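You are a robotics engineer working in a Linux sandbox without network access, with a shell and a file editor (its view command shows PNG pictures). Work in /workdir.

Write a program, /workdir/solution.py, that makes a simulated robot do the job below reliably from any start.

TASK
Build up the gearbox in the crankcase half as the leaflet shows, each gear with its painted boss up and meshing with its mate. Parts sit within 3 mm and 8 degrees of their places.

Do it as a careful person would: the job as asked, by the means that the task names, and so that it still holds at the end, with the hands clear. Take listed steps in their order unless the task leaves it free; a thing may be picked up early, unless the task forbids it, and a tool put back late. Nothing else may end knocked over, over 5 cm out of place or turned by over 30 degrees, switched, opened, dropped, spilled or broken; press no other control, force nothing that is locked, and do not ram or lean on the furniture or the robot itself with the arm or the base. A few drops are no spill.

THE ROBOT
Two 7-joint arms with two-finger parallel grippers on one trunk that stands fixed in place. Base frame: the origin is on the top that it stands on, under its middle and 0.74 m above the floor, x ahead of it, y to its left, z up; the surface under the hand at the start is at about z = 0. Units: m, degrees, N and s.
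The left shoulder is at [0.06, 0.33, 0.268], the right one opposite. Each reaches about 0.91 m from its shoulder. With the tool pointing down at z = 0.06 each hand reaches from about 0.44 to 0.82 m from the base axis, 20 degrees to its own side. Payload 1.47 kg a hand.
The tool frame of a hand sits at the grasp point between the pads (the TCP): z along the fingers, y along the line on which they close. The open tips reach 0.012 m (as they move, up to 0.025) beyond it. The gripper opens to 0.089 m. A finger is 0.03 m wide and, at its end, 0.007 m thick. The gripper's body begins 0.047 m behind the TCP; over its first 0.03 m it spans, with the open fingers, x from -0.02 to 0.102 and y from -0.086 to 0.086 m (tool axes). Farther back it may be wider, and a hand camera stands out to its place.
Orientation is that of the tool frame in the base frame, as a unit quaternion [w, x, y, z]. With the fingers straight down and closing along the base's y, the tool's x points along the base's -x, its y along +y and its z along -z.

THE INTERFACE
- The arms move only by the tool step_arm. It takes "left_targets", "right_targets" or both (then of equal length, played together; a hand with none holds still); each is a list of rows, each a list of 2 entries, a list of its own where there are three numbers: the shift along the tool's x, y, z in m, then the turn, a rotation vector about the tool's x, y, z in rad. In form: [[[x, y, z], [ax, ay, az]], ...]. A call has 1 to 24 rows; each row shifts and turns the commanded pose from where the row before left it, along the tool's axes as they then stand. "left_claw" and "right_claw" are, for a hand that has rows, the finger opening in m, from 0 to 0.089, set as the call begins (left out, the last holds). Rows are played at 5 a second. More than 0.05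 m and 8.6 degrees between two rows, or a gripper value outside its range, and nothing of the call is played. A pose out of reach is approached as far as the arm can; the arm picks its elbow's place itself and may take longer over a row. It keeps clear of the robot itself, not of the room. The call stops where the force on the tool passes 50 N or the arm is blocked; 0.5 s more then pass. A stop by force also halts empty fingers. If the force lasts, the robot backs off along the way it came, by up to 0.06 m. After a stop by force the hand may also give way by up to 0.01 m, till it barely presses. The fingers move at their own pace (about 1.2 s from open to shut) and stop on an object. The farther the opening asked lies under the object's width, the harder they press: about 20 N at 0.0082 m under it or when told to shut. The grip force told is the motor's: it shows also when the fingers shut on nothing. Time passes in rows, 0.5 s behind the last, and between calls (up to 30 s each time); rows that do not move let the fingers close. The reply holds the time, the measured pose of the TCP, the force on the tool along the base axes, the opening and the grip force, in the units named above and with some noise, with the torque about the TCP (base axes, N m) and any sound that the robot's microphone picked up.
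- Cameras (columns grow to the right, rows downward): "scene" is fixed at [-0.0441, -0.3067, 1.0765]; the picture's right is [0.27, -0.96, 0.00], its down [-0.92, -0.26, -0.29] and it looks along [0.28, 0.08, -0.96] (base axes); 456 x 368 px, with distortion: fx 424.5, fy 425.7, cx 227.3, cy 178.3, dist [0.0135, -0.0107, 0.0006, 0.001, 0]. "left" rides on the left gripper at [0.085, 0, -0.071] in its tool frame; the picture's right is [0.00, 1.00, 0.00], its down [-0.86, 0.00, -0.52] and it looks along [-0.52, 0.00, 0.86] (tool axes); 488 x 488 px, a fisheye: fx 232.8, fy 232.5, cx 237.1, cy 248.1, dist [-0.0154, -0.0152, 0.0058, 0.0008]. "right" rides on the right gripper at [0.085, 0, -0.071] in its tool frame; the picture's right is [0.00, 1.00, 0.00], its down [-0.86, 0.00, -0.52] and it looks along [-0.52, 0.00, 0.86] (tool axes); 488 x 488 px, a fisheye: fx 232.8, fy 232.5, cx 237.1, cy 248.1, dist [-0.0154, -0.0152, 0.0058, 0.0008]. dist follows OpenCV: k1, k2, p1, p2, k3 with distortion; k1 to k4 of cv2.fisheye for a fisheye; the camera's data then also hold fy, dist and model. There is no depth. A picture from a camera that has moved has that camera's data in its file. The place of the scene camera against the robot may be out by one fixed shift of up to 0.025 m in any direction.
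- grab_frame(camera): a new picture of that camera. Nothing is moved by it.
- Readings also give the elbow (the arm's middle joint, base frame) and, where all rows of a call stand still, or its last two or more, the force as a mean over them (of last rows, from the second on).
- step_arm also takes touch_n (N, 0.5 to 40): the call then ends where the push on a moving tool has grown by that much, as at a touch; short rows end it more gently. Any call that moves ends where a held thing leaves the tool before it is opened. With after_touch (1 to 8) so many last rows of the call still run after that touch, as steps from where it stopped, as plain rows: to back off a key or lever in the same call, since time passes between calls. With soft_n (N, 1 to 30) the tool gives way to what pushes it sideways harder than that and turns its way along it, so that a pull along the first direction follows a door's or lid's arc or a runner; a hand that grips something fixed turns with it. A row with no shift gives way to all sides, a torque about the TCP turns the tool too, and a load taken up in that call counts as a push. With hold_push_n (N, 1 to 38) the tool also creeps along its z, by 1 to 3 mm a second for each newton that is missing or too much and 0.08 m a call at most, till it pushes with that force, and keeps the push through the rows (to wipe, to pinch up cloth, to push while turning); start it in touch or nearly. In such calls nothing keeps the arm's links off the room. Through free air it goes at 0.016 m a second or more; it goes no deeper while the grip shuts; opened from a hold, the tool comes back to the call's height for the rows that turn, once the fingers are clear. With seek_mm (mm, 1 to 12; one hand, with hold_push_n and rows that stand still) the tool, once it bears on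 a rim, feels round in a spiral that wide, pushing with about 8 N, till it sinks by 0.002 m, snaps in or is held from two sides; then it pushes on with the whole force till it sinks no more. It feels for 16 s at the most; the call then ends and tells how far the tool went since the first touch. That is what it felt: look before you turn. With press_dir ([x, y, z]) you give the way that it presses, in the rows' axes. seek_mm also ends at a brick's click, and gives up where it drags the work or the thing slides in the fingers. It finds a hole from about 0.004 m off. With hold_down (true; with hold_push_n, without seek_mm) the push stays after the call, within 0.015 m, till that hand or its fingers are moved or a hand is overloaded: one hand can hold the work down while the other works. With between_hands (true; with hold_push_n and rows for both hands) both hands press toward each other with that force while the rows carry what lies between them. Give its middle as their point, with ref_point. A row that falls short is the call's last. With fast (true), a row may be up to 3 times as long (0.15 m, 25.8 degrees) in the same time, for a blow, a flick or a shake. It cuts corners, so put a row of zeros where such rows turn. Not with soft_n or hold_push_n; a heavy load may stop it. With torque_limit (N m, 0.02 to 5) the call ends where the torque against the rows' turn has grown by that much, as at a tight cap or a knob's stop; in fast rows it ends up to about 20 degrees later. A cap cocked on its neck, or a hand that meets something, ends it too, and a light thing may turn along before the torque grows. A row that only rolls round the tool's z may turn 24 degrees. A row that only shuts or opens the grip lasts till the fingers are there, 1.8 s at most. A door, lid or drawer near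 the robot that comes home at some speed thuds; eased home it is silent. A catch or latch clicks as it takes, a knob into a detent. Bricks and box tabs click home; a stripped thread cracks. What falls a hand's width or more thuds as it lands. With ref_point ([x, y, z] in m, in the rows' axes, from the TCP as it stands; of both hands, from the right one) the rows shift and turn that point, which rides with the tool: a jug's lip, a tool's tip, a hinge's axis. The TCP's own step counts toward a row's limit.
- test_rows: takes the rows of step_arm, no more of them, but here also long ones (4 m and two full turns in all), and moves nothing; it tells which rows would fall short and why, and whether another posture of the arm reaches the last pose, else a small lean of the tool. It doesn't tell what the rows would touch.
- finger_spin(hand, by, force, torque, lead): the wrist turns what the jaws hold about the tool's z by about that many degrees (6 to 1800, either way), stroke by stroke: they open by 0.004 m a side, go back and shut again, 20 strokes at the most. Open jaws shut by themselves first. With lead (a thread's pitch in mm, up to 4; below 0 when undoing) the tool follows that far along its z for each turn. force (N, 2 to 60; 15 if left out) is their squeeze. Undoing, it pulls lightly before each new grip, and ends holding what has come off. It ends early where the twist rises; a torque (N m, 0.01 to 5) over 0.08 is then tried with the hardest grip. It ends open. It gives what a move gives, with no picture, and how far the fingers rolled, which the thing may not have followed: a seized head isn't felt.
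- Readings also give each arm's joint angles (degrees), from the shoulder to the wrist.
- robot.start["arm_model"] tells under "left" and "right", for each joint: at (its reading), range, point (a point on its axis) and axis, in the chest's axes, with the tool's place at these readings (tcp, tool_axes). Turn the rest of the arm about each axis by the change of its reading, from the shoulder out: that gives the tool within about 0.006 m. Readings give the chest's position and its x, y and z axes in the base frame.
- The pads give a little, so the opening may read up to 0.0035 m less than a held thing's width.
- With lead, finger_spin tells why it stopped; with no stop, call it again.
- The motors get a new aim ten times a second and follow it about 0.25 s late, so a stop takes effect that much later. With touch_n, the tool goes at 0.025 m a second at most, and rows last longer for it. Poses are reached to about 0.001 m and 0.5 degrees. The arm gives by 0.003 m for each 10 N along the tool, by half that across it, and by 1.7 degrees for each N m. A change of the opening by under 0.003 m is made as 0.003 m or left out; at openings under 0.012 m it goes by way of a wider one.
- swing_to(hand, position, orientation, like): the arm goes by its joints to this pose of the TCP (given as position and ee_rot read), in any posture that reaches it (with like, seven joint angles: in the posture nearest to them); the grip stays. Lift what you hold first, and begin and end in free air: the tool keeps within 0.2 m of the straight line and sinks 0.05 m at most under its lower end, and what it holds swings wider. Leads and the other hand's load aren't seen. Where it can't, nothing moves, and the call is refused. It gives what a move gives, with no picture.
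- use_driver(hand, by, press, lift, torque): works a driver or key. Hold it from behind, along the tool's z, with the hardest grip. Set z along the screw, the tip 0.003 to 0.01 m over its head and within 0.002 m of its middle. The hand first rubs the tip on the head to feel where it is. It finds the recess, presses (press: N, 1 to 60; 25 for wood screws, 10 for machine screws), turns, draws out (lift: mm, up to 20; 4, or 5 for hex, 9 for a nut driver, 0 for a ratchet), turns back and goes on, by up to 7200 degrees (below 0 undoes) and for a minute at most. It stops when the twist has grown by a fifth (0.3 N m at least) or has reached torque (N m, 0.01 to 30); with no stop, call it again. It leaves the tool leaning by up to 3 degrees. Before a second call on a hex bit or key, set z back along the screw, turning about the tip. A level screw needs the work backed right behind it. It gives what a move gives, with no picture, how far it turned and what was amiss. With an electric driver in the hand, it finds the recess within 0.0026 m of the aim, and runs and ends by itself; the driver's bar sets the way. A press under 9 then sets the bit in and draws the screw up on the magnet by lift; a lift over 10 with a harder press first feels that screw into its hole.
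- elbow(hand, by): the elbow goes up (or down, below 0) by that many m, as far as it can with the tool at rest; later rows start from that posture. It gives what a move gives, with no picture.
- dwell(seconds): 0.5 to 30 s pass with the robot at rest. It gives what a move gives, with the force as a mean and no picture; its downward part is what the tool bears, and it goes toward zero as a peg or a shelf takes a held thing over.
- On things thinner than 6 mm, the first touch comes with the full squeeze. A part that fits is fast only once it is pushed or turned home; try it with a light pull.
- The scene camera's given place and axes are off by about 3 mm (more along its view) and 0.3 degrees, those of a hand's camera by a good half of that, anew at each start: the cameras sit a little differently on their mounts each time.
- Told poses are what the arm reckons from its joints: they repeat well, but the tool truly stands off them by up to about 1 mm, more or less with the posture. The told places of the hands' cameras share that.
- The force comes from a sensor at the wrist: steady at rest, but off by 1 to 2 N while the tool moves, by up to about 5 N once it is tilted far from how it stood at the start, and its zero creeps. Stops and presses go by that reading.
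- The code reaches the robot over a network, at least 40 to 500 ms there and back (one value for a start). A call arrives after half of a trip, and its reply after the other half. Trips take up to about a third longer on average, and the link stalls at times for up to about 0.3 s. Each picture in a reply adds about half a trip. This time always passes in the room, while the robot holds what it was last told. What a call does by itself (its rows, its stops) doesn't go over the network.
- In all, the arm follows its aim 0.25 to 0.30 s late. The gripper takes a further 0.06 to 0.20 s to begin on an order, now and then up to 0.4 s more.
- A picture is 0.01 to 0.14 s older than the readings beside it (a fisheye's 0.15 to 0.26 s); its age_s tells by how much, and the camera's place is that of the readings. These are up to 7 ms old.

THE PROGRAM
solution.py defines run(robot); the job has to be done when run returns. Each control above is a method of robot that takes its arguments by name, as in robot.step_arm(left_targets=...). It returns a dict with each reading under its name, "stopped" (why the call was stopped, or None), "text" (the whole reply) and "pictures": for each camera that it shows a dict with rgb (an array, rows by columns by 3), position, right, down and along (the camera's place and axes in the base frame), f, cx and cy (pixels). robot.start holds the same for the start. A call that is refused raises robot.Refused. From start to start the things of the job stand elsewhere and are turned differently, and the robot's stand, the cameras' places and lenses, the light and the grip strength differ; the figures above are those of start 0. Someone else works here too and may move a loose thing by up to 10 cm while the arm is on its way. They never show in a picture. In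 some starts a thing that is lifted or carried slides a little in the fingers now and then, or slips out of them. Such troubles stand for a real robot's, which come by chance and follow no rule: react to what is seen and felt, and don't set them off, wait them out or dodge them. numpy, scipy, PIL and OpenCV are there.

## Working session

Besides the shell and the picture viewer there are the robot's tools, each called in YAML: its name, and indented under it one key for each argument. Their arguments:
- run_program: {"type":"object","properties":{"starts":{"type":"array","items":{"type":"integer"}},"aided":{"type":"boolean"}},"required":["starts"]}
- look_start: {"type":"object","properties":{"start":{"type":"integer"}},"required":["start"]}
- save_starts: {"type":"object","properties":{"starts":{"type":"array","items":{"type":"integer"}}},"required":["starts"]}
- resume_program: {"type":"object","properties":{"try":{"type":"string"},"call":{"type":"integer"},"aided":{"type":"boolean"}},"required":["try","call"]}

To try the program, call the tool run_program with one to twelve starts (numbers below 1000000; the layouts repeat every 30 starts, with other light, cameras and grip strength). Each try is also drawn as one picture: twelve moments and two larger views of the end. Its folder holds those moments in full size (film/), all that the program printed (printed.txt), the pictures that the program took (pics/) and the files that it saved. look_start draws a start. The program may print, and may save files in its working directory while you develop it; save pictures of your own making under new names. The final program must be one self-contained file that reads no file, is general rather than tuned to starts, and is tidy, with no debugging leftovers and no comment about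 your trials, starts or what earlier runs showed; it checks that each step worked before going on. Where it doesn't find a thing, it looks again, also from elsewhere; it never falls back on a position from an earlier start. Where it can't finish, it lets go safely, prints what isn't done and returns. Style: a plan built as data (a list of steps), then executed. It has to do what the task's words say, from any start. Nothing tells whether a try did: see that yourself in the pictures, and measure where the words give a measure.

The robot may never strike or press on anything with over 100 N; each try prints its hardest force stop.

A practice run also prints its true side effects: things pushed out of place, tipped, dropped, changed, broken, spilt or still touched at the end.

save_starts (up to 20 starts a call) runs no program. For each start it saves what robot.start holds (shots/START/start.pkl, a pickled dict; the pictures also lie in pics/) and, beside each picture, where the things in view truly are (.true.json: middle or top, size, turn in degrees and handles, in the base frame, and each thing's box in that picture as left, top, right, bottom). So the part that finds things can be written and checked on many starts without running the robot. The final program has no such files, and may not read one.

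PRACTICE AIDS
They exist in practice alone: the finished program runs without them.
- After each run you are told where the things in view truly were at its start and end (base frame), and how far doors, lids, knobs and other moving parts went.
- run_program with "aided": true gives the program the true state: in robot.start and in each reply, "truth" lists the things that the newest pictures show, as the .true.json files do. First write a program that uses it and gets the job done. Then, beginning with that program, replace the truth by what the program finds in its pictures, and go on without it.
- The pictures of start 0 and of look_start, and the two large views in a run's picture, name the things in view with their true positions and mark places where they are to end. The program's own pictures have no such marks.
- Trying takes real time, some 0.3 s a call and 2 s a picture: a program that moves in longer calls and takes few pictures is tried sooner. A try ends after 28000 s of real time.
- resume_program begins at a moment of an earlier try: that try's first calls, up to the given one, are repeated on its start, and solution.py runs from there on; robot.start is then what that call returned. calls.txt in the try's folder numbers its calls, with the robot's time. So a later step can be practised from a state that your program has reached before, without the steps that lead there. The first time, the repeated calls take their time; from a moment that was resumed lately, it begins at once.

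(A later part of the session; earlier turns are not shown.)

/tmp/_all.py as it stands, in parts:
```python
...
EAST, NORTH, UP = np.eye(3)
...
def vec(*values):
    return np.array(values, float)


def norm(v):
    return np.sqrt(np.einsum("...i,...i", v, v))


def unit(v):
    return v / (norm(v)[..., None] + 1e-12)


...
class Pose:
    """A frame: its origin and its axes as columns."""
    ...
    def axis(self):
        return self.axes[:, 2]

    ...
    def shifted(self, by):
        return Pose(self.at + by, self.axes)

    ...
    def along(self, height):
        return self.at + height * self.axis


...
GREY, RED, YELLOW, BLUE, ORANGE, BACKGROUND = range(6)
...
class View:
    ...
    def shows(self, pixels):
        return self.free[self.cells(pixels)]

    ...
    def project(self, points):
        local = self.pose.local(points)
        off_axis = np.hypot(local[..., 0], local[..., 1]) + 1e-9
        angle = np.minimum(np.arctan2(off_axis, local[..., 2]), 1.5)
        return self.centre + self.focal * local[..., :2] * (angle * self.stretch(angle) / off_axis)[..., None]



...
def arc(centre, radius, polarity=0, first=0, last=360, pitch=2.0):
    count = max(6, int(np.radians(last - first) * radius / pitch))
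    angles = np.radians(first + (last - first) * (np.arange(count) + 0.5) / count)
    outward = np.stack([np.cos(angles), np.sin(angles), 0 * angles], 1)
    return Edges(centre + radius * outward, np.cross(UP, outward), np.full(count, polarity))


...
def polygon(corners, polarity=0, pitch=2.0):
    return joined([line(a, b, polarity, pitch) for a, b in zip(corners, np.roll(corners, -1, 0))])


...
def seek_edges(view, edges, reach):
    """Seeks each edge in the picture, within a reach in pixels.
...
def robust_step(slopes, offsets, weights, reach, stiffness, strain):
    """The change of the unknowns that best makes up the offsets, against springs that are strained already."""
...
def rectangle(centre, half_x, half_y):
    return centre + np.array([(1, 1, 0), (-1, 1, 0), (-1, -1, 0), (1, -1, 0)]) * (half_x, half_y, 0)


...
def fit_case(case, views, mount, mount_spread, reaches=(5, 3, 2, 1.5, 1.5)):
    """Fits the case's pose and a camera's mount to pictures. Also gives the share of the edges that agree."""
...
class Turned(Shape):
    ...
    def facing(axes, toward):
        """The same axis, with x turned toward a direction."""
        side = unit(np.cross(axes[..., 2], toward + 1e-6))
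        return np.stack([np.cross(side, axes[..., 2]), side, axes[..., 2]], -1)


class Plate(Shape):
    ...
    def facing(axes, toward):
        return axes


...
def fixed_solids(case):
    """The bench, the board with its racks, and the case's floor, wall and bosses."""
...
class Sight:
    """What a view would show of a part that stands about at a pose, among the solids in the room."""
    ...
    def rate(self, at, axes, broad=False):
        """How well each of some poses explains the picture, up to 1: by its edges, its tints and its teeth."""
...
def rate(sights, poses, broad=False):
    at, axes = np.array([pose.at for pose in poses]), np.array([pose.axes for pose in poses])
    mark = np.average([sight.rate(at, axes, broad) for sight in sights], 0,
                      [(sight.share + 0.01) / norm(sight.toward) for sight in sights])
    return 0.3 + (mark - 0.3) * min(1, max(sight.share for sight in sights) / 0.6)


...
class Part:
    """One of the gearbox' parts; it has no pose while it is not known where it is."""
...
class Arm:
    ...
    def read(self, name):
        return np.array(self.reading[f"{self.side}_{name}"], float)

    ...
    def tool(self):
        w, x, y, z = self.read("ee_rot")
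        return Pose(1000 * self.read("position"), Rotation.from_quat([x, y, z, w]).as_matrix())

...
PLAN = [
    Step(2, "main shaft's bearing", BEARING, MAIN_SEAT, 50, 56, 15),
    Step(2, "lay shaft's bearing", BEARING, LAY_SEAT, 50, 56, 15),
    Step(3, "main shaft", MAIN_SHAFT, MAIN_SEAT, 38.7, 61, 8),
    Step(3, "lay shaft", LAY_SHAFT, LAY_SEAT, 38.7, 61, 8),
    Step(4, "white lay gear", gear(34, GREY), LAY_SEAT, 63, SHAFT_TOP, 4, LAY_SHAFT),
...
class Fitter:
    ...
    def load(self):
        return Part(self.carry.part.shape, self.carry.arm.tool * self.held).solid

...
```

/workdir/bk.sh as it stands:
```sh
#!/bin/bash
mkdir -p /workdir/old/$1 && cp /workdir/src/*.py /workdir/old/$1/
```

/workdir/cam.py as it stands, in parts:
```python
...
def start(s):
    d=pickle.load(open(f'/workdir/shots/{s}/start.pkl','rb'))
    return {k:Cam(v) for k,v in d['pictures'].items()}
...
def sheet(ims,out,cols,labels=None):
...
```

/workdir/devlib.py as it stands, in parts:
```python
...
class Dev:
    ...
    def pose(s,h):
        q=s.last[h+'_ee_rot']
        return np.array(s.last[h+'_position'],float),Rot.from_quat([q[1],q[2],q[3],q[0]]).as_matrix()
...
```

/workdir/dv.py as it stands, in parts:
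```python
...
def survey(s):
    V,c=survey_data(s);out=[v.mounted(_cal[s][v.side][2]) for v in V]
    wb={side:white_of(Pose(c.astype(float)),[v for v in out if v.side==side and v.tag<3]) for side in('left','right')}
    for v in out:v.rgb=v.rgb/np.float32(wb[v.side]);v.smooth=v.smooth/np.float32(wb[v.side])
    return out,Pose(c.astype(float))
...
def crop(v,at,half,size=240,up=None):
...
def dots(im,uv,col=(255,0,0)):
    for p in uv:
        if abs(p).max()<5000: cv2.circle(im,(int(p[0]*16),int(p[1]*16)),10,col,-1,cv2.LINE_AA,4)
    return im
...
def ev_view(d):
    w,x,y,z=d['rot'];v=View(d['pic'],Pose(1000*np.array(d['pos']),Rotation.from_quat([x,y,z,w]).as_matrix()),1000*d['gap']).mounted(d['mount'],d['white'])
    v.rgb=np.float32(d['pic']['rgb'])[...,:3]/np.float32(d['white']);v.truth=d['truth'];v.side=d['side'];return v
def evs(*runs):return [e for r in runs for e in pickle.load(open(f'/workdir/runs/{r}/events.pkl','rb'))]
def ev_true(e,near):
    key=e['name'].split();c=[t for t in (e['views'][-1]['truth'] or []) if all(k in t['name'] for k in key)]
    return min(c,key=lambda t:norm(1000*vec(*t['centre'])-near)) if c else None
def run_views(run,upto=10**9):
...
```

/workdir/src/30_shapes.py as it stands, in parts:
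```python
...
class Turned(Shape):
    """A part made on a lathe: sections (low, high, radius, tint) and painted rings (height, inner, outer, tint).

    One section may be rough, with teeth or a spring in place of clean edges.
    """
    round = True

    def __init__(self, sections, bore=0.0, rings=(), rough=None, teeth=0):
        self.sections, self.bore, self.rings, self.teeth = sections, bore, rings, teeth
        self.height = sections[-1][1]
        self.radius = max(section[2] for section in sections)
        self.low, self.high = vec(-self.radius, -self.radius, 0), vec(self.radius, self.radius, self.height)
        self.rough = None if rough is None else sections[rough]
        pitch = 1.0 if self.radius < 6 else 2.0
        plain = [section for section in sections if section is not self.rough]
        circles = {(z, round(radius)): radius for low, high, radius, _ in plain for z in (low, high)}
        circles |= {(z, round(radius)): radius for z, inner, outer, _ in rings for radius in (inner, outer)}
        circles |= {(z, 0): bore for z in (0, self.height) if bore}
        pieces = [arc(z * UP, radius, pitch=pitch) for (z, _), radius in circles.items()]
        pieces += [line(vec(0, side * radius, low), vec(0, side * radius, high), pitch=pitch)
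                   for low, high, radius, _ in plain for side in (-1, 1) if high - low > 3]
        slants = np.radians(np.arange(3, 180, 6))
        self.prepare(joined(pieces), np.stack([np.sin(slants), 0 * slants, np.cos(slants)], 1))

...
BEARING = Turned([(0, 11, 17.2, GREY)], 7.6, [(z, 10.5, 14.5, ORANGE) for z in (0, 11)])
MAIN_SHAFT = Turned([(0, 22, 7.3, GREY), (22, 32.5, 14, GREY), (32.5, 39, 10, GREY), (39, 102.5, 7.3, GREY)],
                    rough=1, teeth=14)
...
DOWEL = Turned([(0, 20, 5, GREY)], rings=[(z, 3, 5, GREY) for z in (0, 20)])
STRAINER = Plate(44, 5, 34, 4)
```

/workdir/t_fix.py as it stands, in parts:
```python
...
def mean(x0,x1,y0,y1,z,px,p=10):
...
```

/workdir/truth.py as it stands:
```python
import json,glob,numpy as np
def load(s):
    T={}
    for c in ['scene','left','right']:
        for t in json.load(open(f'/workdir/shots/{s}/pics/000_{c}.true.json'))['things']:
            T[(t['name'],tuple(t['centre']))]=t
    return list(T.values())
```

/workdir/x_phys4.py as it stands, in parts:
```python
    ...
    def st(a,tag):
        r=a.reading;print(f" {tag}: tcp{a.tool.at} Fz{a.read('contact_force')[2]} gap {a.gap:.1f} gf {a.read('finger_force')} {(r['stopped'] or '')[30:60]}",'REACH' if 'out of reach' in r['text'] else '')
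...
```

View /workdir/v/a.png

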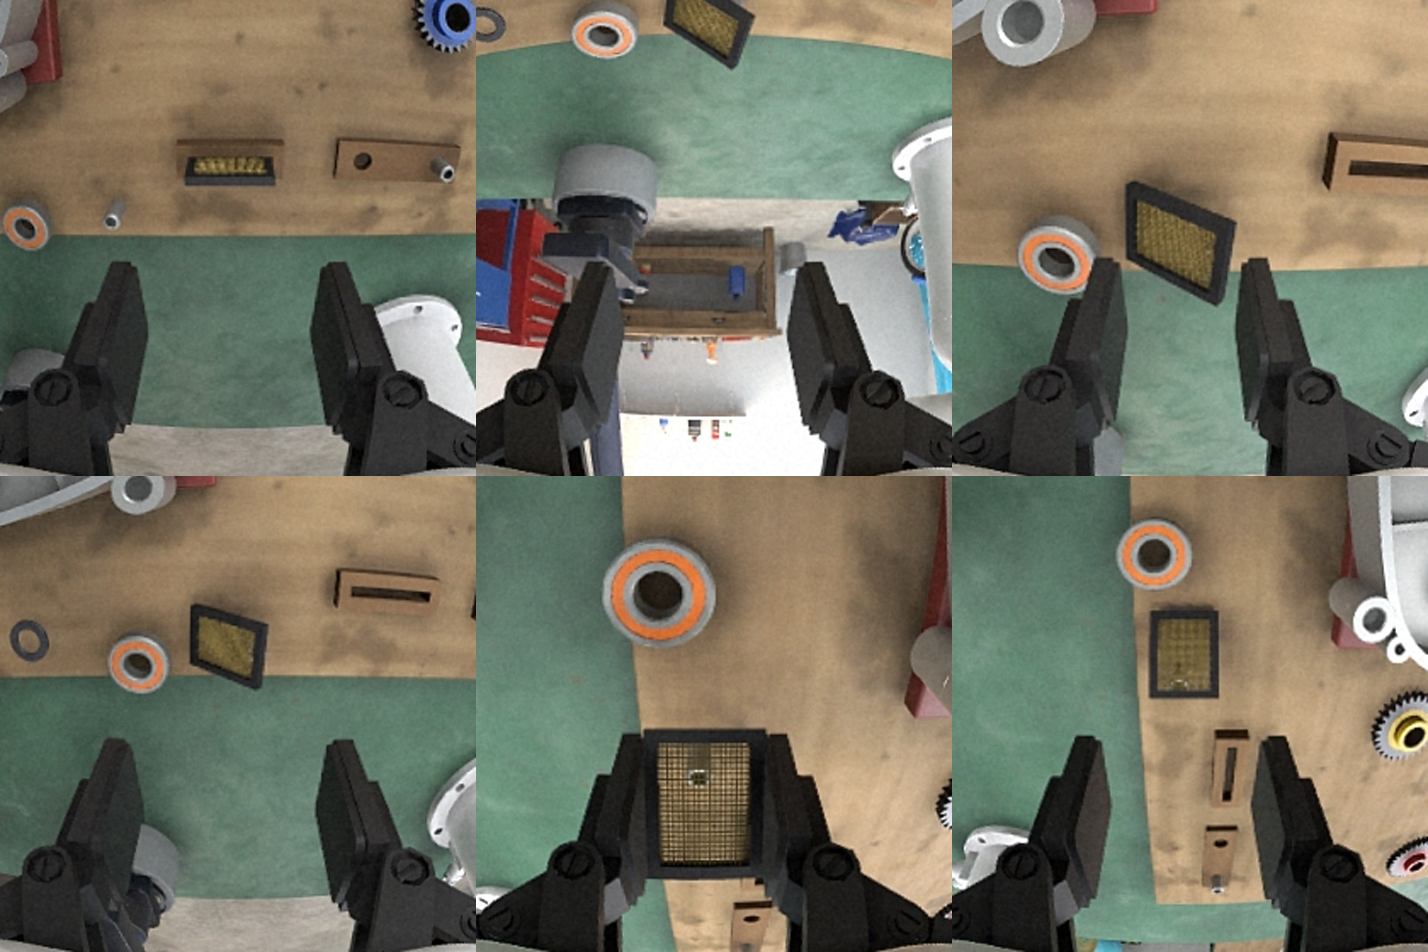

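```bash
cd /workdir; export OMP_NUM_THREADS=1 OPENBLAS_NUM_THREADS=1; cat > _a.py <<'E'
from dv import *
ims=[]
for s in (3,18,20):
    V,c=survey(s);W=sorted([v for v in V if v.shows(v.project(vec(0,0,60)))],key=lambda v:norm(v.pose.at))
    for v in W[:3]:
        im,to=crop(v,vec(0,0,70),130,440);im=np.clip(im*1.3,0,255).astype(np.uint8)
        for z,r in (0,56),(50,56),(100,30),(150,30):dots(im,to(arc(z*UP,r,pitch=12).points),(255,0,0))
        ims.append(im);print(s,v.pose.at)
sheet(ims,'v/a.png',3)
E
python _a.py; python - <<'E'
import pickle
s=pickle.load(open('/workdir/shots/3/start.pkl','rb'));print(s.keys());print(s['arm_model'].keys());print(s['arm_model']['left'])
E
```

```text
3 [279.84  50.53 258.5 ]
3 [282.3  -96.48 260.25]
3 [229.36 154.58 289.65]
18 [284.47  48.47 254.95]
18 [284.79 -97.58 258.58]
18 [230.66 157.44 287.68]
20 [280.04 106.17 288.75]
20 [ 333.69 -148.24  258.14]
20 [378.    18.61 258.04]
dict_keys(['stopped', 'text', 'time_s', 'left_position', 'left_ee_rot', 'left_contact_force', 'left_moment', 'left_finger_gap', 'left_finger_force', 'left_joint angles', 'left_elbow', 'right_position', 'right_ee_rot', 'right_contact_force', 'right_moment', 'right_finger_gap', 'right_finger_force', 'right_joint angles', 'right_elbow', 'chest position', 'chest axes', 'pictures', 'arm_model'])
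dict_keys(['left', 'right'])
{'at': [32.16, -8.08, 8.47, 112.16, 1.21, 75.79, -139.75], 'range': [[-175.0, 175.0], [-116.0, 118.0], [-175.0, 175.0], [-3.0, 181.0], [-175.0, 175.0], [-95.0, 178.0], [-175.0, 175.0]], 'point': [[0.06, 0.33, 0.0], [0.06, 0.33, 0.0], [0.0251, 0.3519, 0.2901], [0.0646, 0.318, 0.2974], [0.3314, 0.09, 0.2887], [0.3314, 0.09, 0.2887], [0.3895, 0.0408, 0.1918]], 'axis': [[0.0, 0.0, -1.0], [0.5323, 0.8466, 0.0], [0.119, -0.0748, -0.9901], [0.6499, 0.7598, 0.0207], [-0.7401, 0.6264, 0.2447], [0.6461, 0.7633, 0.0001], [-0.0006, 0.0004, 1.0]], 'slides': [False, False, False, False, False, False, False], 'tcp': [0.3896, 0.0408, 0.042], 'tool_axes': [[-1.0, -0.0001, -0.0006], [-0.0001, 1.0, -0.0004], [0.0006, -0.0004, -1.0]]}Traceback (most recent call last):
  File "/workdir/_a.py", line 9, in <module>
    sheet(ims,'v/a.png',3)
    ~~~~~^^^^^^^^^^^^^^^^^
  File "/workdir/cam.py", line 68, in sheet
    Image.fromarray(M).save('/workdir/v/'+out+'.png')
    ~~~~~~~~~~~~~~~~~~~~~~~^^^^^^^^^^^^^^^^^^^^^^^^^^
    fp = builtins.open(filename, "w+b")
FileNotFoundError: [Errno 2] No such file or directory: '/workdir/v/v/a.png.png'
```

View /workdir/v/a.png

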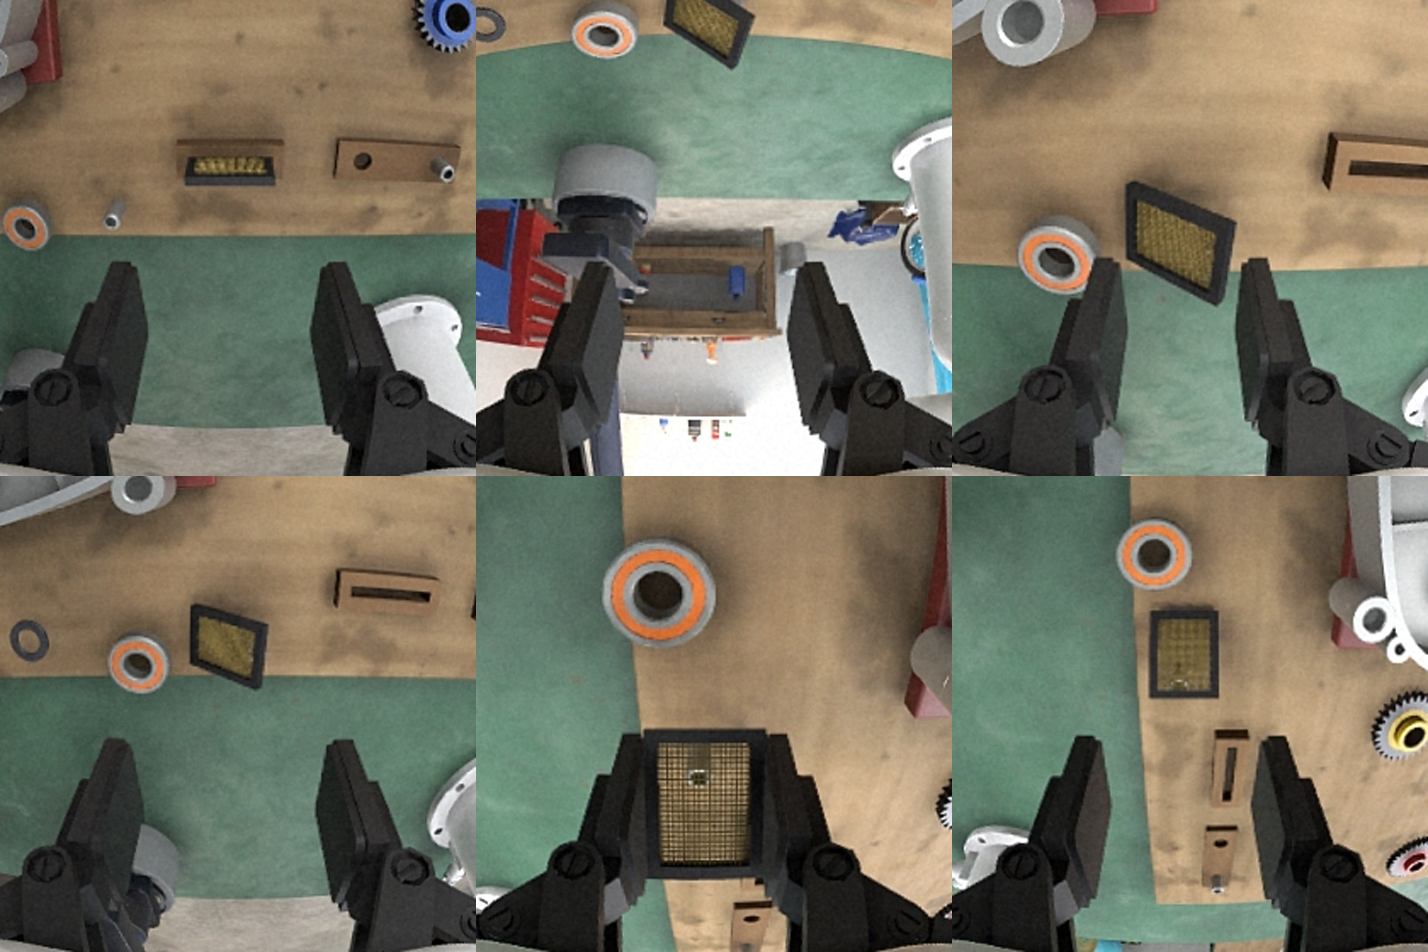

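```bash
cd /workdir; export OMP_NUM_THREADS=1 OPENBLAS_NUM_THREADS=1; sed -i "s#'v/a.png',3#'a',3#; s/130,440/130,330/" _a.py; python _a.py >/dev/null
```

```text
(no output)
```

View /workdir/v/a.png

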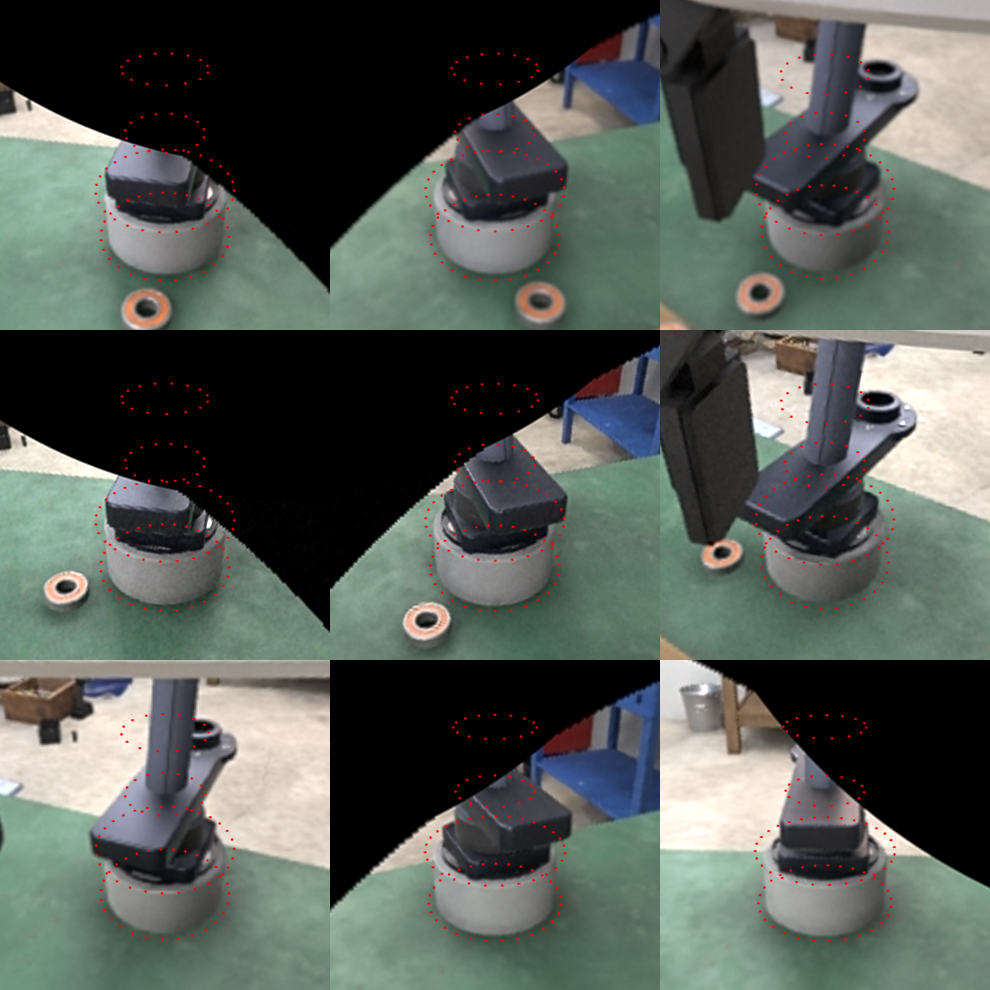

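```bash
cd /workdir; export OMP_NUM_THREADS=1 OPENBLAS_NUM_THREADS=1; cat > _a.py <<'E'
from dv import *
from scipy.optimize import least_squares
V,c=survey(3);W=sorted([v for v in V if v.shows(v.project(vec(0,0,60)))],key=lambda v:norm(v.pose.at))[:3]
T=[crop(v,vec(0,0,70),130,330)[1] for v in W]
for obs in ([(107,171),(168,172),(92,173)],[(183,173),(236,165),(134,187)],[(107,192),(168,194),(92,192)]):
    r=least_squares(lambda p:np.concatenate([t(p[None])[0]-o for t,o in zip(T,obs)]),vec(60,0,100));print(r.x,r.fun)
ims=[]
for v in W:
    im,to=crop(v,vec(0,0,90),150,500);im=np.clip(im*1.4,0,255).astype(np.uint8)
    for z,r in (0,50),(45,50):dots(im,to(arc(z*UP,r,pitch=8).points),(255,0,0))
    for z in (120,200):dots(im,to(arc(vec(-20,0,z),20,pitch=6).points),(255,255,0))
    for z in (88,108):dots(im,to(polygon(rectangle(vec(0,0,z),56,30),pitch=6).points),(0,255,0))
    ims.append(im)
sheet(ims,'a',3)
E
python _a.py
```

```text
[ 62.97 -20.2  102.41] [ 8.65  1.73 -1.51  5.61 -4.63 -8.4 ]
[ 69.05  23.85 108.95] [ 0.13  3.85 -0.79 -3.42 -0.23 -0.62]
[ 64.76 -20.71  86.72] [ 8.66  1.98 -1.4   5.47 -4.49 -8.59]
```

View /workdir/v/a.png

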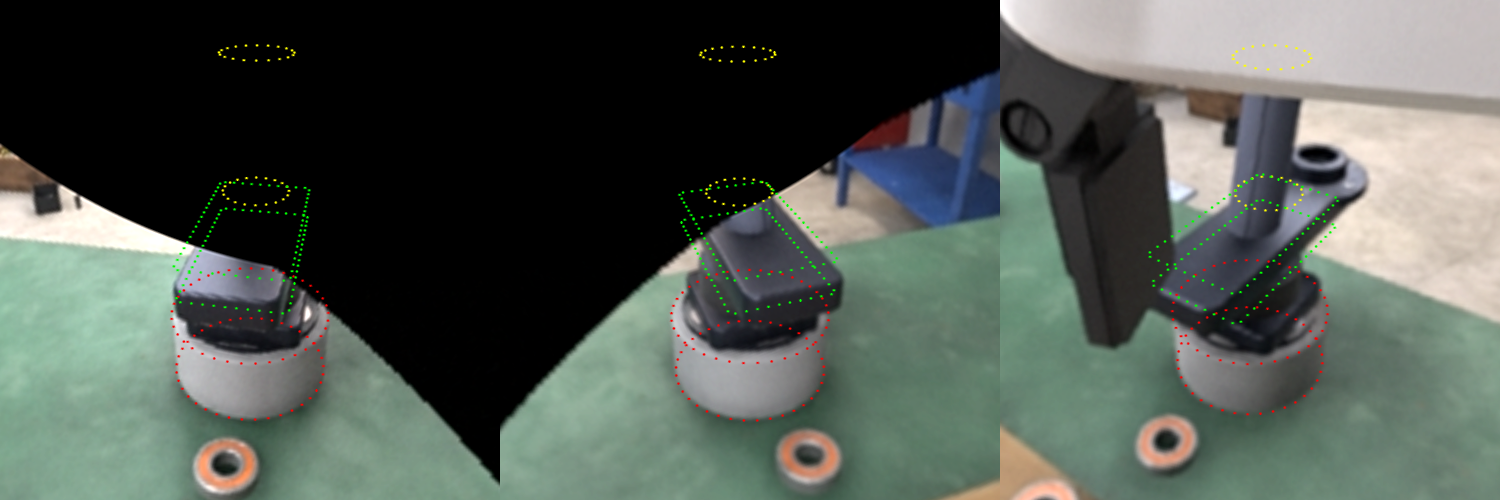

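```bash
cd /workdir; export OMP_NUM_THREADS=1 OPENBLAS_NUM_THREADS=1; cat > _a.py <<'E'
from dv import *
E=evs('017_start13','017_start24','017_start2','017_start15')
def bench_of(e):
    case=Pose(*e['case']);parts=[Part(s.shape,p and Pose(*p),seated=z) for s,(p,z) in zip(PLAN,e['parts'])]
    return case,parts
ims=[];seen=Counter()
for e in E:
    if e['tag']!='confirm' or 'gear' in e['name'] or e['name']=='bearing':continue
    seen[e['name']]+=1
    if seen[e['name']]>2:continue
    case,parts=bench_of(e);p=parts[e['i']];v=ev_view(e['views'][-1])
    c2,_,ag=fit_case(case,[v],e['views'][-1]['mount'],(.01,.001),(2,1.5,1.5));pose=p.pose.shifted(c2.at-case.at)
    sol=fixed_solids(case)+[q.solid for q in parts if q.pose and q is not p]
    s=Sight(p.shape,pose,v,sol);h=p.shape.height
    im,to=crop(v,pose.along(max(h/2,h-20)),max(18,min(h*.45,28)),300);im=np.clip(im*1.3,0,255).astype(np.uint8)
    dots(im,to(s.facing(pose)(s.edges.points)),(0,255,0));cv2.putText(im,e['name']+' %.2f'%rate([s],[pose])[0],(3,14),0,.5,(255,255,0));ims.append((e['name'],im))
print(seen)
sheet([i for n,i in sorted(ims,key=lambda x:x[0])],'a',5)
E
python _a.py
```

```text
Counter({'thrust washer': 6, 'dowel': 6, 'main shaft': 4, 'lay shaft': 3, 'shift drum': 3, 'kick start spindle': 3, 'oil strainer': 1})
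```

View /workdir/v/a.png

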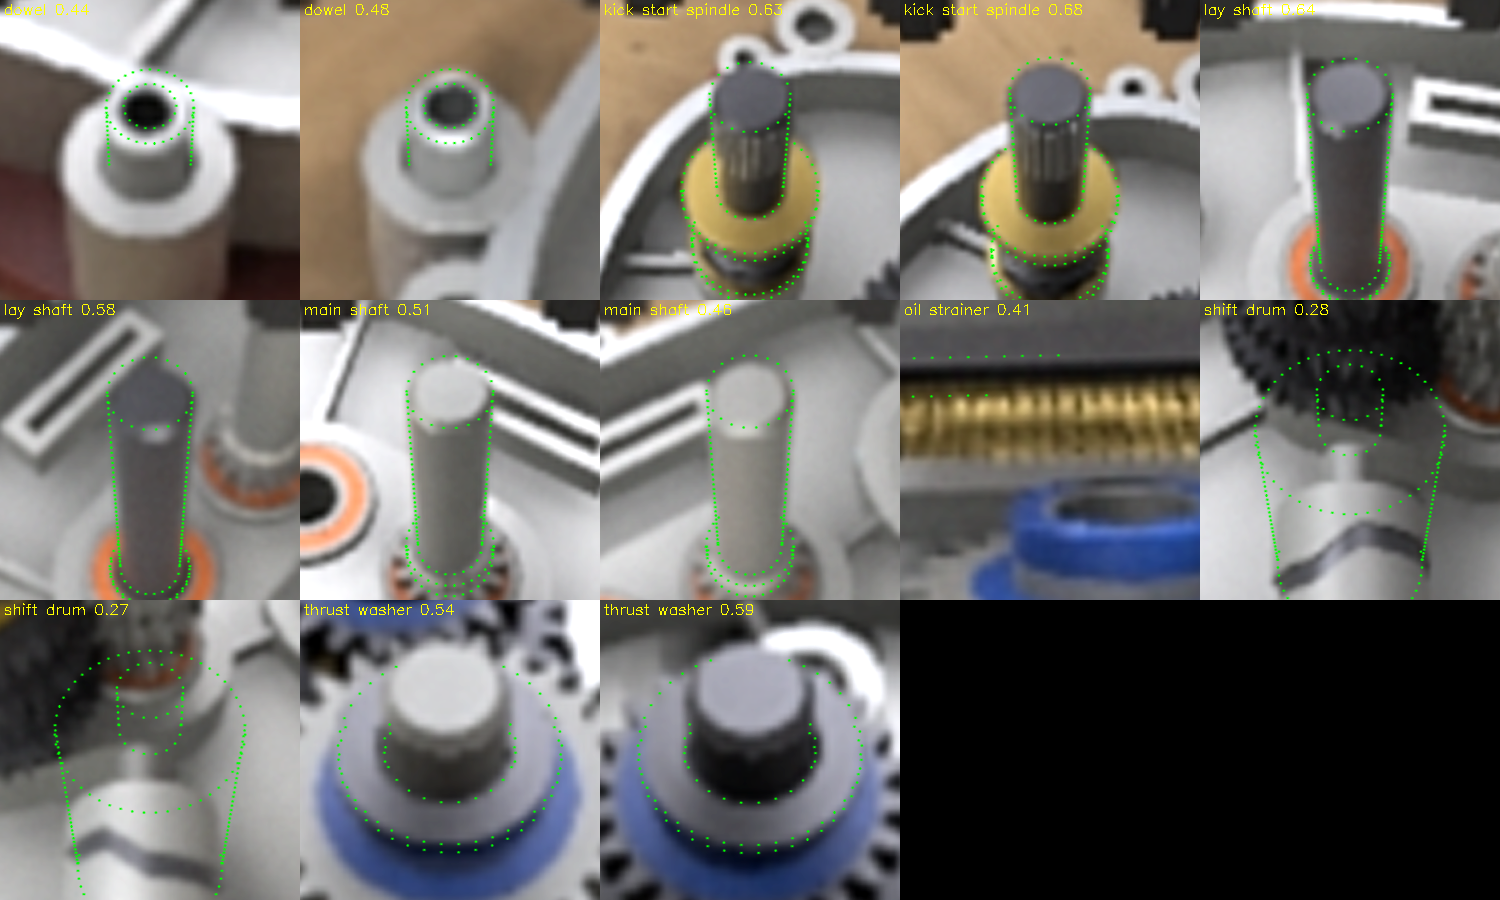

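```bash
cd /workdir; export OMP_NUM_THREADS=1 OPENBLAS_NUM_THREADS=1; cat > _a.py <<'E'
from dv import *
def circle_fit(V,c,r,fixz=False):
    c=c.copy()
    for reach in (3,2,1.5,1.5,1.2):
        rows=[]
        for v in V:
            e=arc(c,r,pitch=.7);o,sl,w=seek_edges(v,e,reach);rows.append((np.c_[sl,(sl*unit(e.points-c)).sum(1)],o,w))
        S,o,w=map(np.concatenate,zip(*rows));st=robust_step(S,o,w,reach,np.eye(4)*.3,np.zeros(4));c+=st[:3];r+=st[3]
    return c,r,np.mean(w*(abs(o)<.6))
for run in '017_start24','017_start13','017_start2','017_start15':
    E=evs(run);V=run_views(run);case=Pose(*E[0]['case'])
    for name,top,r in ('main shaft',102.5,6.1),('lay shaft',102.5,6.1),('shift drum',92,4.8),('kick start spindle',88,6),('dowel',20,3):
        e=[e for e in E if e['name']==name and e['tag']=='inspect']
        if e:
            e=e[0];p=Pose(*e['parts'][e['i']][0]);c=p.along(top)
            W=sorted([v for v in V if v.k<=e['k'] and v.shows(v.project(c))],key=lambda v:norm(v.pose.at-c))[:4]
            if p.axis[2]>.99:
                c2,r2,ag=circle_fit(W,c,r);print(run,name,'loose  foot %.1f top %.2f r %.2f ag %.2f'%(p.at[2],c2[2],r2,ag),[int(norm(v.pose.at-c)) for v in W])
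        e=[e for e in E if e['name']==name and e['tag']=='confirm']
        if e:
            e=e[0];p=Pose(*e['parts'][e['i']][0]);c=p.along(top)
            W=[v for v in V if v.k>=e['k'] and v.shows(v.project(c)) and v.gap>0 and norm(v.pose.at-c)<220 and v.k in [x['k'] for x in E if x['tag']=='confirm']]
            if len(W)>1:
                c2,r2,ag=circle_fit(W,c,r);print(run,name,'seated',c2-c*(1,1,0),'r %.2f ag %.2f'%(r2,ag),len(W))
E
python _a.py | sort -k2,4
```

```text
017_start13 dowel loose  foot 12.0 top 32.44 r 3.03 ag 0.92 [135, 138, 145, 184]
017_start2 dowel loose  foot 12.0 top 32.13 r 2.85 ag 0.85 [148, 197, 199, 203]
017_start24 dowel loose  foot 12.0 top 31.92 r 2.73 ag 0.94 [143, 163, 215, 227]
017_start2 dowel seated [ 0.62  0.37 69.68] r 3.10 ag 0.93 2
017_start13 kick start spindle loose  foot 12.0 top 100.39 r 6.32 ag 0.42 [48, 139, 145, 153]
017_start13 kick start spindle seated [ -0.14   0.47 126.71] r 5.95 ag 0.62 2
017_start2 kick start spindle seated [ -0.52  -1.63 127.65] r 5.91 ag 0.19 3
017_start24 kick start spindle loose  foot 12.0 top 100.60 r 5.97 ag 0.71 [113, 116, 142, 145]
017_start24 kick start spindle seated [ -0.52   0.58 126.22] r 5.93 ag 0.48 2
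017_start13 lay shaft loose  foot 12.0 top 115.60 r 6.47 ag 0.48 [122, 145, 198, 198]
017_start2 lay shaft loose  foot 12.0 top 116.35 r 5.99 ag 0.82 [148, 148, 163, 186]
017_start24 lay shaft loose  foot 12.0 top 116.30 r 5.96 ag 0.58 [119, 142, 150, 181]
017_start13 lay shaft seated [ -0.18   0.15 141.33] r 6.03 ag 0.74 10
017_start2 lay shaft seated [ -0.47   0.37 141.38] r 6.03 ag 0.56 13
017_start24 lay shaft seated [ -0.35  -0.21 141.33] r 6.05 ag 0.38 13
017_start13 main shaft loose  foot 12.0 top 115.01 r 6.17 ag 0.76 [145, 186, 200, 223]
017_start15 main shaft loose  foot 12.0 top 115.19 r 6.93 ag 0.67 [146, 193, 199, 220]
017_start2 main shaft loose  foot 12.0 top 115.64 r 6.03 ag 0.81 [147, 152, 173, 193]
017_start24 main shaft loose  foot 12.0 top 116.56 r 6.13 ag 0.68 [140, 142, 190, 196]
017_start13 main shaft seated [  0.4    0.02 141.49] r 6.07 ag 0.61 13
017_start2 main shaft seated [  0.16  -0.01 141.86] r 6.29 ag 0.15 14
017_start24 main shaft seated [  0.15  -0.18 141.36] r 5.90 ag 0.52 13
017_start13 shift drum loose  foot 0.0 top 91.68 r 5.51 ag 0.62 [143, 146, 195, 199]
017_start2 shift drum loose  foot 12.0 top 104.81 r 4.97 ag 0.83 [53, 147, 148, 149]
017_start24 shift drum loose  foot 0.0 top 92.21 r 5.14 ag 0.69 [141, 143, 152, 197]
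017_start13 shift drum seated [  0.53   0.07 128.43] r 5.30 ag 0.17 2
017_start2 shift drum seated [  0.35  -0.57 130.49] r 5.05 ag 0.76 3
017_start24 shift drum seated [ -0.85   2.03 130.3 ] r 4.72 ag 0.17 3
```

```bash
cd /workdir; export OMP_NUM_THREADS=1 OPENBLAS_NUM_THREADS=1; ./bk.sh draft2 >/dev/null; python - <<'E'
import re
p='/workdir/src/30_shapes.py';s=open(p).read()
s=s.replace('''    One section may be rough, with teeth or a spring in place of clean edges.
''','''    One section may be rough, with teeth or a spring in place of clean edges. Both ends may be chamfered.
''')
s=s.replace("rings=(), rough=None, teeth=0):","rings=(), rough=None, teeth=0, chamfer=0.0):")
s=s.replace('''        circles = {(z, round(radius)): radius for low, high, radius, _ in plain for z in (low, high)}
''','''        circles = {(np.clip(z, chamfer, self.height - chamfer), round(radius)): radius
                   for low, high, radius, _ in plain for z in (low, high)}
        if chamfer:
            circles |= {(0, -1): sections[0][2] - chamfer, (self.height, -1): sections[-1][2] - chamfer}
''')
a=s.index('MAIN_SHAFT =');b=s.index('STRAINER =')
s=s[:a]+'''MAIN_SHAFT = Turned([(0, 23, 7.3, GREY), (23, 33, 14, GREY), (33, 40.5, 10, GREY), (40.5, 103.3, 7.3, GREY)],
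                    rough=1, teeth=14, chamfer=1.3)
LAY_SHAFT = Turned([(0, 23, 7.3, GREY), (23, 25, 9.7, GREY), (25, 103.3, 7.3, GREY)], chamfer=1.3)
WASHER = Turned([(0, 2, 13.4, GREY)], 7.9)
DRUM = Turned([(0, 18, 6, GREY), (18, 80, 17.1, GREY), (80, 92.3, 5.8, GREY)], chamfer=0.8)
SPINDLE = Turned([(0, 17.5, 6.8, GREY), (17.5, 22.5, 13.5, YELLOW), (22.5, 46, 12.4, GREY), (46, 50.3, 14, YELLOW),
                  (50.3, 88.4, 6.8, GREY)], rough=2, chamfer=0.8)
DOWEL = Turned([(0, 20, 5, GREY)], rings=[(z, 3, 4.3, GREY) for z in (0, 20)], chamfer=0.7)
'''+s[b:]
open(p,'w').write(s)
E
cat > t_held.py <<'E'
from dv import *
def bench_of(e):
    case=Pose(*e['case']);parts=[Part(s.shape,p and Pose(*p),seated=z) for s,(p,z) in zip(PLAN,e['parts'])]
    return case,parts
def one(e):
    case,parts=bench_of(e);p=parts[e['i']];sh=p.shape;v=ev_view(e['views'][-1]);tool=v.tool;pose=tool*Pose(*e['held'])
    sol=fixed_solids(case)+[q.solid for q in parts if q.pose and q is not p]
    s=[Sight(sh,pose,v,sol)];down=-UP-tool.axes[:,1]*(-UP@tool.axes[:,1]);sl=np.arange(-4,26,1.)
    r=rate(s,[pose.shifted(d*down) for d in sl]);k=r.argmax();t=ev_true(e,pose.along(sh.height/2))
    d=t and pose.along(sh.height/2)-1000*vec(*t['centre'])
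    pk=[(sl[j],round(float(r[j]),2)) for j in range(len(r)) if r[j]==r[max(0,j-2):j+3].max()];pk.sort(key=lambda x:-x[1])
    return e['name'],e['run'][4:],e['k'],None if d is None else round(float(d[2]),1),t and t['tilt'],[(int(a),b) for a,b in pk[:3]],round(s[0].share,2)
if __name__=='__main__':
    E=[e for e in evs('017_start13','017_start24','017_start2','017_start15') if e['tag']=='held']
    for o in sorted(map(one,E)):
        if 'gear' not in o[0] or o[3] is None or abs(o[3]-o[5][0][0])>1.6:print(*o)
E
python t_held.py
```

```text
bearing start13 66 -0.4 1 [(-1, 0.71), (8, 0.33), (14, 0.27)] 0.89
bearing start13 95 0.4 0 [(1, 0.59), (21, 0.27), (24, 0.26)] 0.87
bearing start15 68 -0.4 0 [(0, 0.7), (10, 0.33), (14, 0.27)] 0.87
bearing start15 98 -0.5 0 [(-1, 0.68), (9, 0.34), (24, 0.25)] 0.86
bearing start2 66 0.3 1 [(-1, 0.71), (9, 0.33), (24, 0.24)] 0.93
bearing start2 122 -1.2 180 [(-1, 0.68), (14, 0.31), (25, 0.29)] 0.92
bearing start24 95 0.1 1 [(2, 0.61), (25, 0.24)] 0.85
bearing start24 150 0.2 0 [(0, 0.73), (21, 0.24), (13, 0.17)] 0.79
bearing start24 175 -0.4 0 [(0, 0.66), (10, 0.36), (21, 0.25)] 0.89
dowel start13 520 None None [(0, 0.5), (10, 0.38), (19, 0.37)] 0.51
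dowel start13 549 None None [(0, 0.67), (7, 0.42), (19, 0.34)] 0.52
dowel start2 705 None None [(-1, 0.52), (19, 0.42), (7, 0.4)] 0.62
dowel start2 736 None None [(1, 0.72), (8, 0.56), (20, 0.39)] 0.65
dowel start24 690 None None [(0, 0.5), (17, 0.35), (11, 0.34)] 0.62
dowel start24 719 None None [(0, 0.58), (6, 0.47), (10, 0.41)] 0.58
kick start spindle start13 490 4.4 0 [(4, 0.59), (20, 0.24), (25, 0.17)] 0.59
kick start spindle start2 678 -2.6 3 [(-3, 0.55), (23, 0.33), (13, 0.31)] 0.9
kick start spindle start24 126 0.5 0 [(0, 0.7), (25, 0.33)] 0.68
kick start spindle start24 660 0.4 0 [(0, 0.62), (10, 0.28), (23, 0.26)] 0.63
lay shaft start13 154 -1.2 1 [(-4, 0.62), (13, 0.47), (8, 0.45)] 0.72
lay shaft start2 194 -1.2 1 [(-1, 0.58), (7, 0.45), (16, 0.42)] 0.78
lay shaft start24 235 -0.6 0 [(-1, 0.57), (16, 0.46), (12, 0.45)] 0.8
main shaft start13 125 0.1 0 [(0, 0.59), (5, 0.37), (10, 0.29)] 0.68
main shaft start15 129 -0.7 0 [(-3, 0.51), (3, 0.48), (23, 0.33)] 0.72
main shaft start2 146 19.9 1 [(19, 0.52), (24, 0.46), (10, 0.39)] 0.78
main shaft start2 157 19.4 1 [(22, 0.49), (8, 0.37), (0, 0.29)] 0.78
main shaft start2 167 -1.3 8 [(0, 0.35), (5, 0.33), (15, 0.32)] 0.78
main shaft start24 207 -1.6 1 [(-2, 0.5), (2, 0.49), (7, 0.34)] 0.77
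oil strainer start13 577 0.4 0 [(1, 0.86), (-4, 0.57), (5, 0.56)] 0.75
oil strainer start13 587 0.4 0 [(0, 0.88), (5, 0.61), (-4, 0.56)] 0.78
oil strainer start13 596 -0.1 0 [(0, 0.87), (5, 0.58), (-4, 0.56)] 0.78
oil strainer start13 604 -0.0 1 [(0, 0.81), (-4, 0.6), (9, 0.4)] 0.79
oil strainer start13 628 4.9 0 [(4, 0.82), (-1, 0.61), (-4, 0.55)] 0.72
oil strainer start13 640 3.8 6 [(0, 0.78), (4, 0.74), (8, 0.52)] 0.76
oil strainer start13 652 3.9 6 [(0, 0.73), (5, 0.7), (9, 0.53)] 0.74
oil strainer start13 664 4.2 6 [(1, 0.72), (5, 0.65), (9, 0.62)] 0.77
oil strainer start2 766 0.0 0 [(1, 0.78), (-4, 0.51), (14, 0.38)] 0.83
oil strainer start2 775 -0.4 1 [(0, 0.81), (4, 0.54), (13, 0.4)] 0.83
oil strainer start2 784 -0.5 0 [(0, 0.8), (4, 0.51), (9, 0.36)] 0.82
oil strainer start24 746 0.1 0 [(0, 0.84), (4, 0.56), (10, 0.39)] 0.74
oil strainer start24 756 -0.5 2 [(0, 0.82), (4, 0.52), (9, 0.43)] 0.74
oil strainer start24 765 -0.7 1 [(0, 0.85), (10, 0.39), (13, 0.34)] 0.74
oil strainer start24 776 -0.5 1 [(1, 0.81), (-4, 0.56), (10, 0.41)] 0.78
oil strainer start24 798 0.0 0 [(-1, 0.82), (3, 0.5), (8, 0.41)] 0.76
oil strainer start24 808 0.8 1 [(0, 0.82), (9, 0.39), (22, 0.37)] 0.75
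oil strainer start24 817 1.7 1 [(1, 0.85), (-4, 0.55), (23, 0.41)] 0.7
oil strainer start24 827 1.4 1 [(0, 0.81), (-4, 0.56), (9, 0.46)] 0.74
oil strainer start24 847 0.6 0 [(0, 0.83), (4, 0.53), (9, 0.42)] 0.75
oil strainer start24 858 1.0 2 [(0, 0.87), (9, 0.43), (22, 0.33)] 0.72
oil strainer start24 869 1.3 1 [(0, 0.86), (9, 0.43), (22, 0.34)] 0.73
oil strainer start24 880 1.6 2 [(1, 0.82), (-4, 0.55), (10, 0.5)] 0.74
oil strainer start24 902 -0.2 0 [(0, 0.86), (4, 0.55), (9, 0.41)] 0.74
oil strainer start24 913 0.9 1 [(-1, 0.84), (10, 0.39), (22, 0.34)] 0.74
oil strainer start24 923 1.5 2 [(0, 0.85), (-4, 0.53), (9, 0.41)] 0.73
oil strainer start24 934 0.9 0 [(0, 0.82), (4, 0.6), (-4, 0.59)] 0.76
oil strainer start24 955 -0.5 0 [(-1, 0.85), (3, 0.57), (10, 0.35)] 0.74
oil strainer start24 966 1.4 2 [(0, 0.86), (4, 0.6), (10, 0.41)] 0.72
oil strainer start24 977 1.2 1 [(0, 0.86), (4, 0.62), (9, 0.36)] 0.73
oil strainer start24 987 1.6 2 [(1, 0.79), (-4, 0.56), (9, 0.48)] 0.73
oil strainer start24 1009 0.4 0 [(-1, 0.84), (3, 0.56), (8, 0.4)] 0.74
oil strainer start24 1018 1.1 1 [(0, 0.86), (4, 0.57), (9, 0.42)] 0.72
oil strainer start24 1028 1.8 1 [(0, 0.85), (4, 0.54), (-4, 0.52)] 0.72
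oil strainer start24 1039 2.1 1 [(1, 0.81), (-4, 0.56), (10, 0.47)] 0.75
oil strainer start24 1062 0.2 0 [(-1, 0.83), (3, 0.57), (22, 0.37)] 0.72
oil strainer start24 1073 0.5 1 [(0, 0.83), (-4, 0.54), (10, 0.41)] 0.74
oil strainer start24 1084 0.7 1 [(0, 0.82), (4, 0.53), (9, 0.46)] 0.74
oil strainer start24 1095 0.4 1 [(0, 0.83), (-4, 0.59), (8, 0.46)] 0.74
red lay gear start2 327 0.7 2 [(-1, 0.8), (4, 0.41), (7, 0.36)] 0.65
shift drum start13 434 -0.2 1 [(0, 0.65), (11, 0.51), (24, 0.48)] 0.76
shift drum start13 461 -25.5 61 [(16, 0.35), (-3, 0.32), (0, 0.3)] 0.75
shift drum start2 596 0.1 1 [(-1, 0.69), (9, 0.54), (18, 0.51)] 0.78
shift drum start2 649 0.7 1 [(0, 0.51), (19, 0.4), (10, 0.38)] 0.78
shift drum start24 632 -28.2 57 [(24, 0.41), (10, 0.4), (-1, 0.38)] 0.74
thrust washer start13 377 -0.4 0 [(-1, 0.72), (6, 0.39), (11, 0.36)] 0.8
thrust washer start13 404 -0.1 0 [(-1, 0.85), (25, 0.41), (14, 0.28)] 0.78
thrust washer start2 567 -0.1 0 [(0, 0.63), (13, 0.38), (25, 0.3)] 0.86
thrust washer start2 620 0.4 0 [(0, 0.61), (8, 0.47), (20, 0.41)] 0.83
thrust washer start24 517 -0.4 0 [(1, 0.66), (14, 0.4), (25, 0.32)] 0.82
thrust washer start24 528 -1.6 28 [(-4, 0.6), (12, 0.45), (2, 0.44)] 0.82
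thrust washer start24 538 -2.4 29 [(-4, 0.58), (2, 0.44), (10, 0.43)] 0.82
thrust washer start24 549 -1.8 30 [(1, 0.6), (-4, 0.57), (10, 0.23)] 0.77
thrust washer start24 574 -4.1 2 [(-3, 0.7), (14, 0.4), (10, 0.38)] 0.82
thrust washer start24 605 0.0 0 [(0, 0.58), (8, 0.46), (20, 0.44)] 0.83
```

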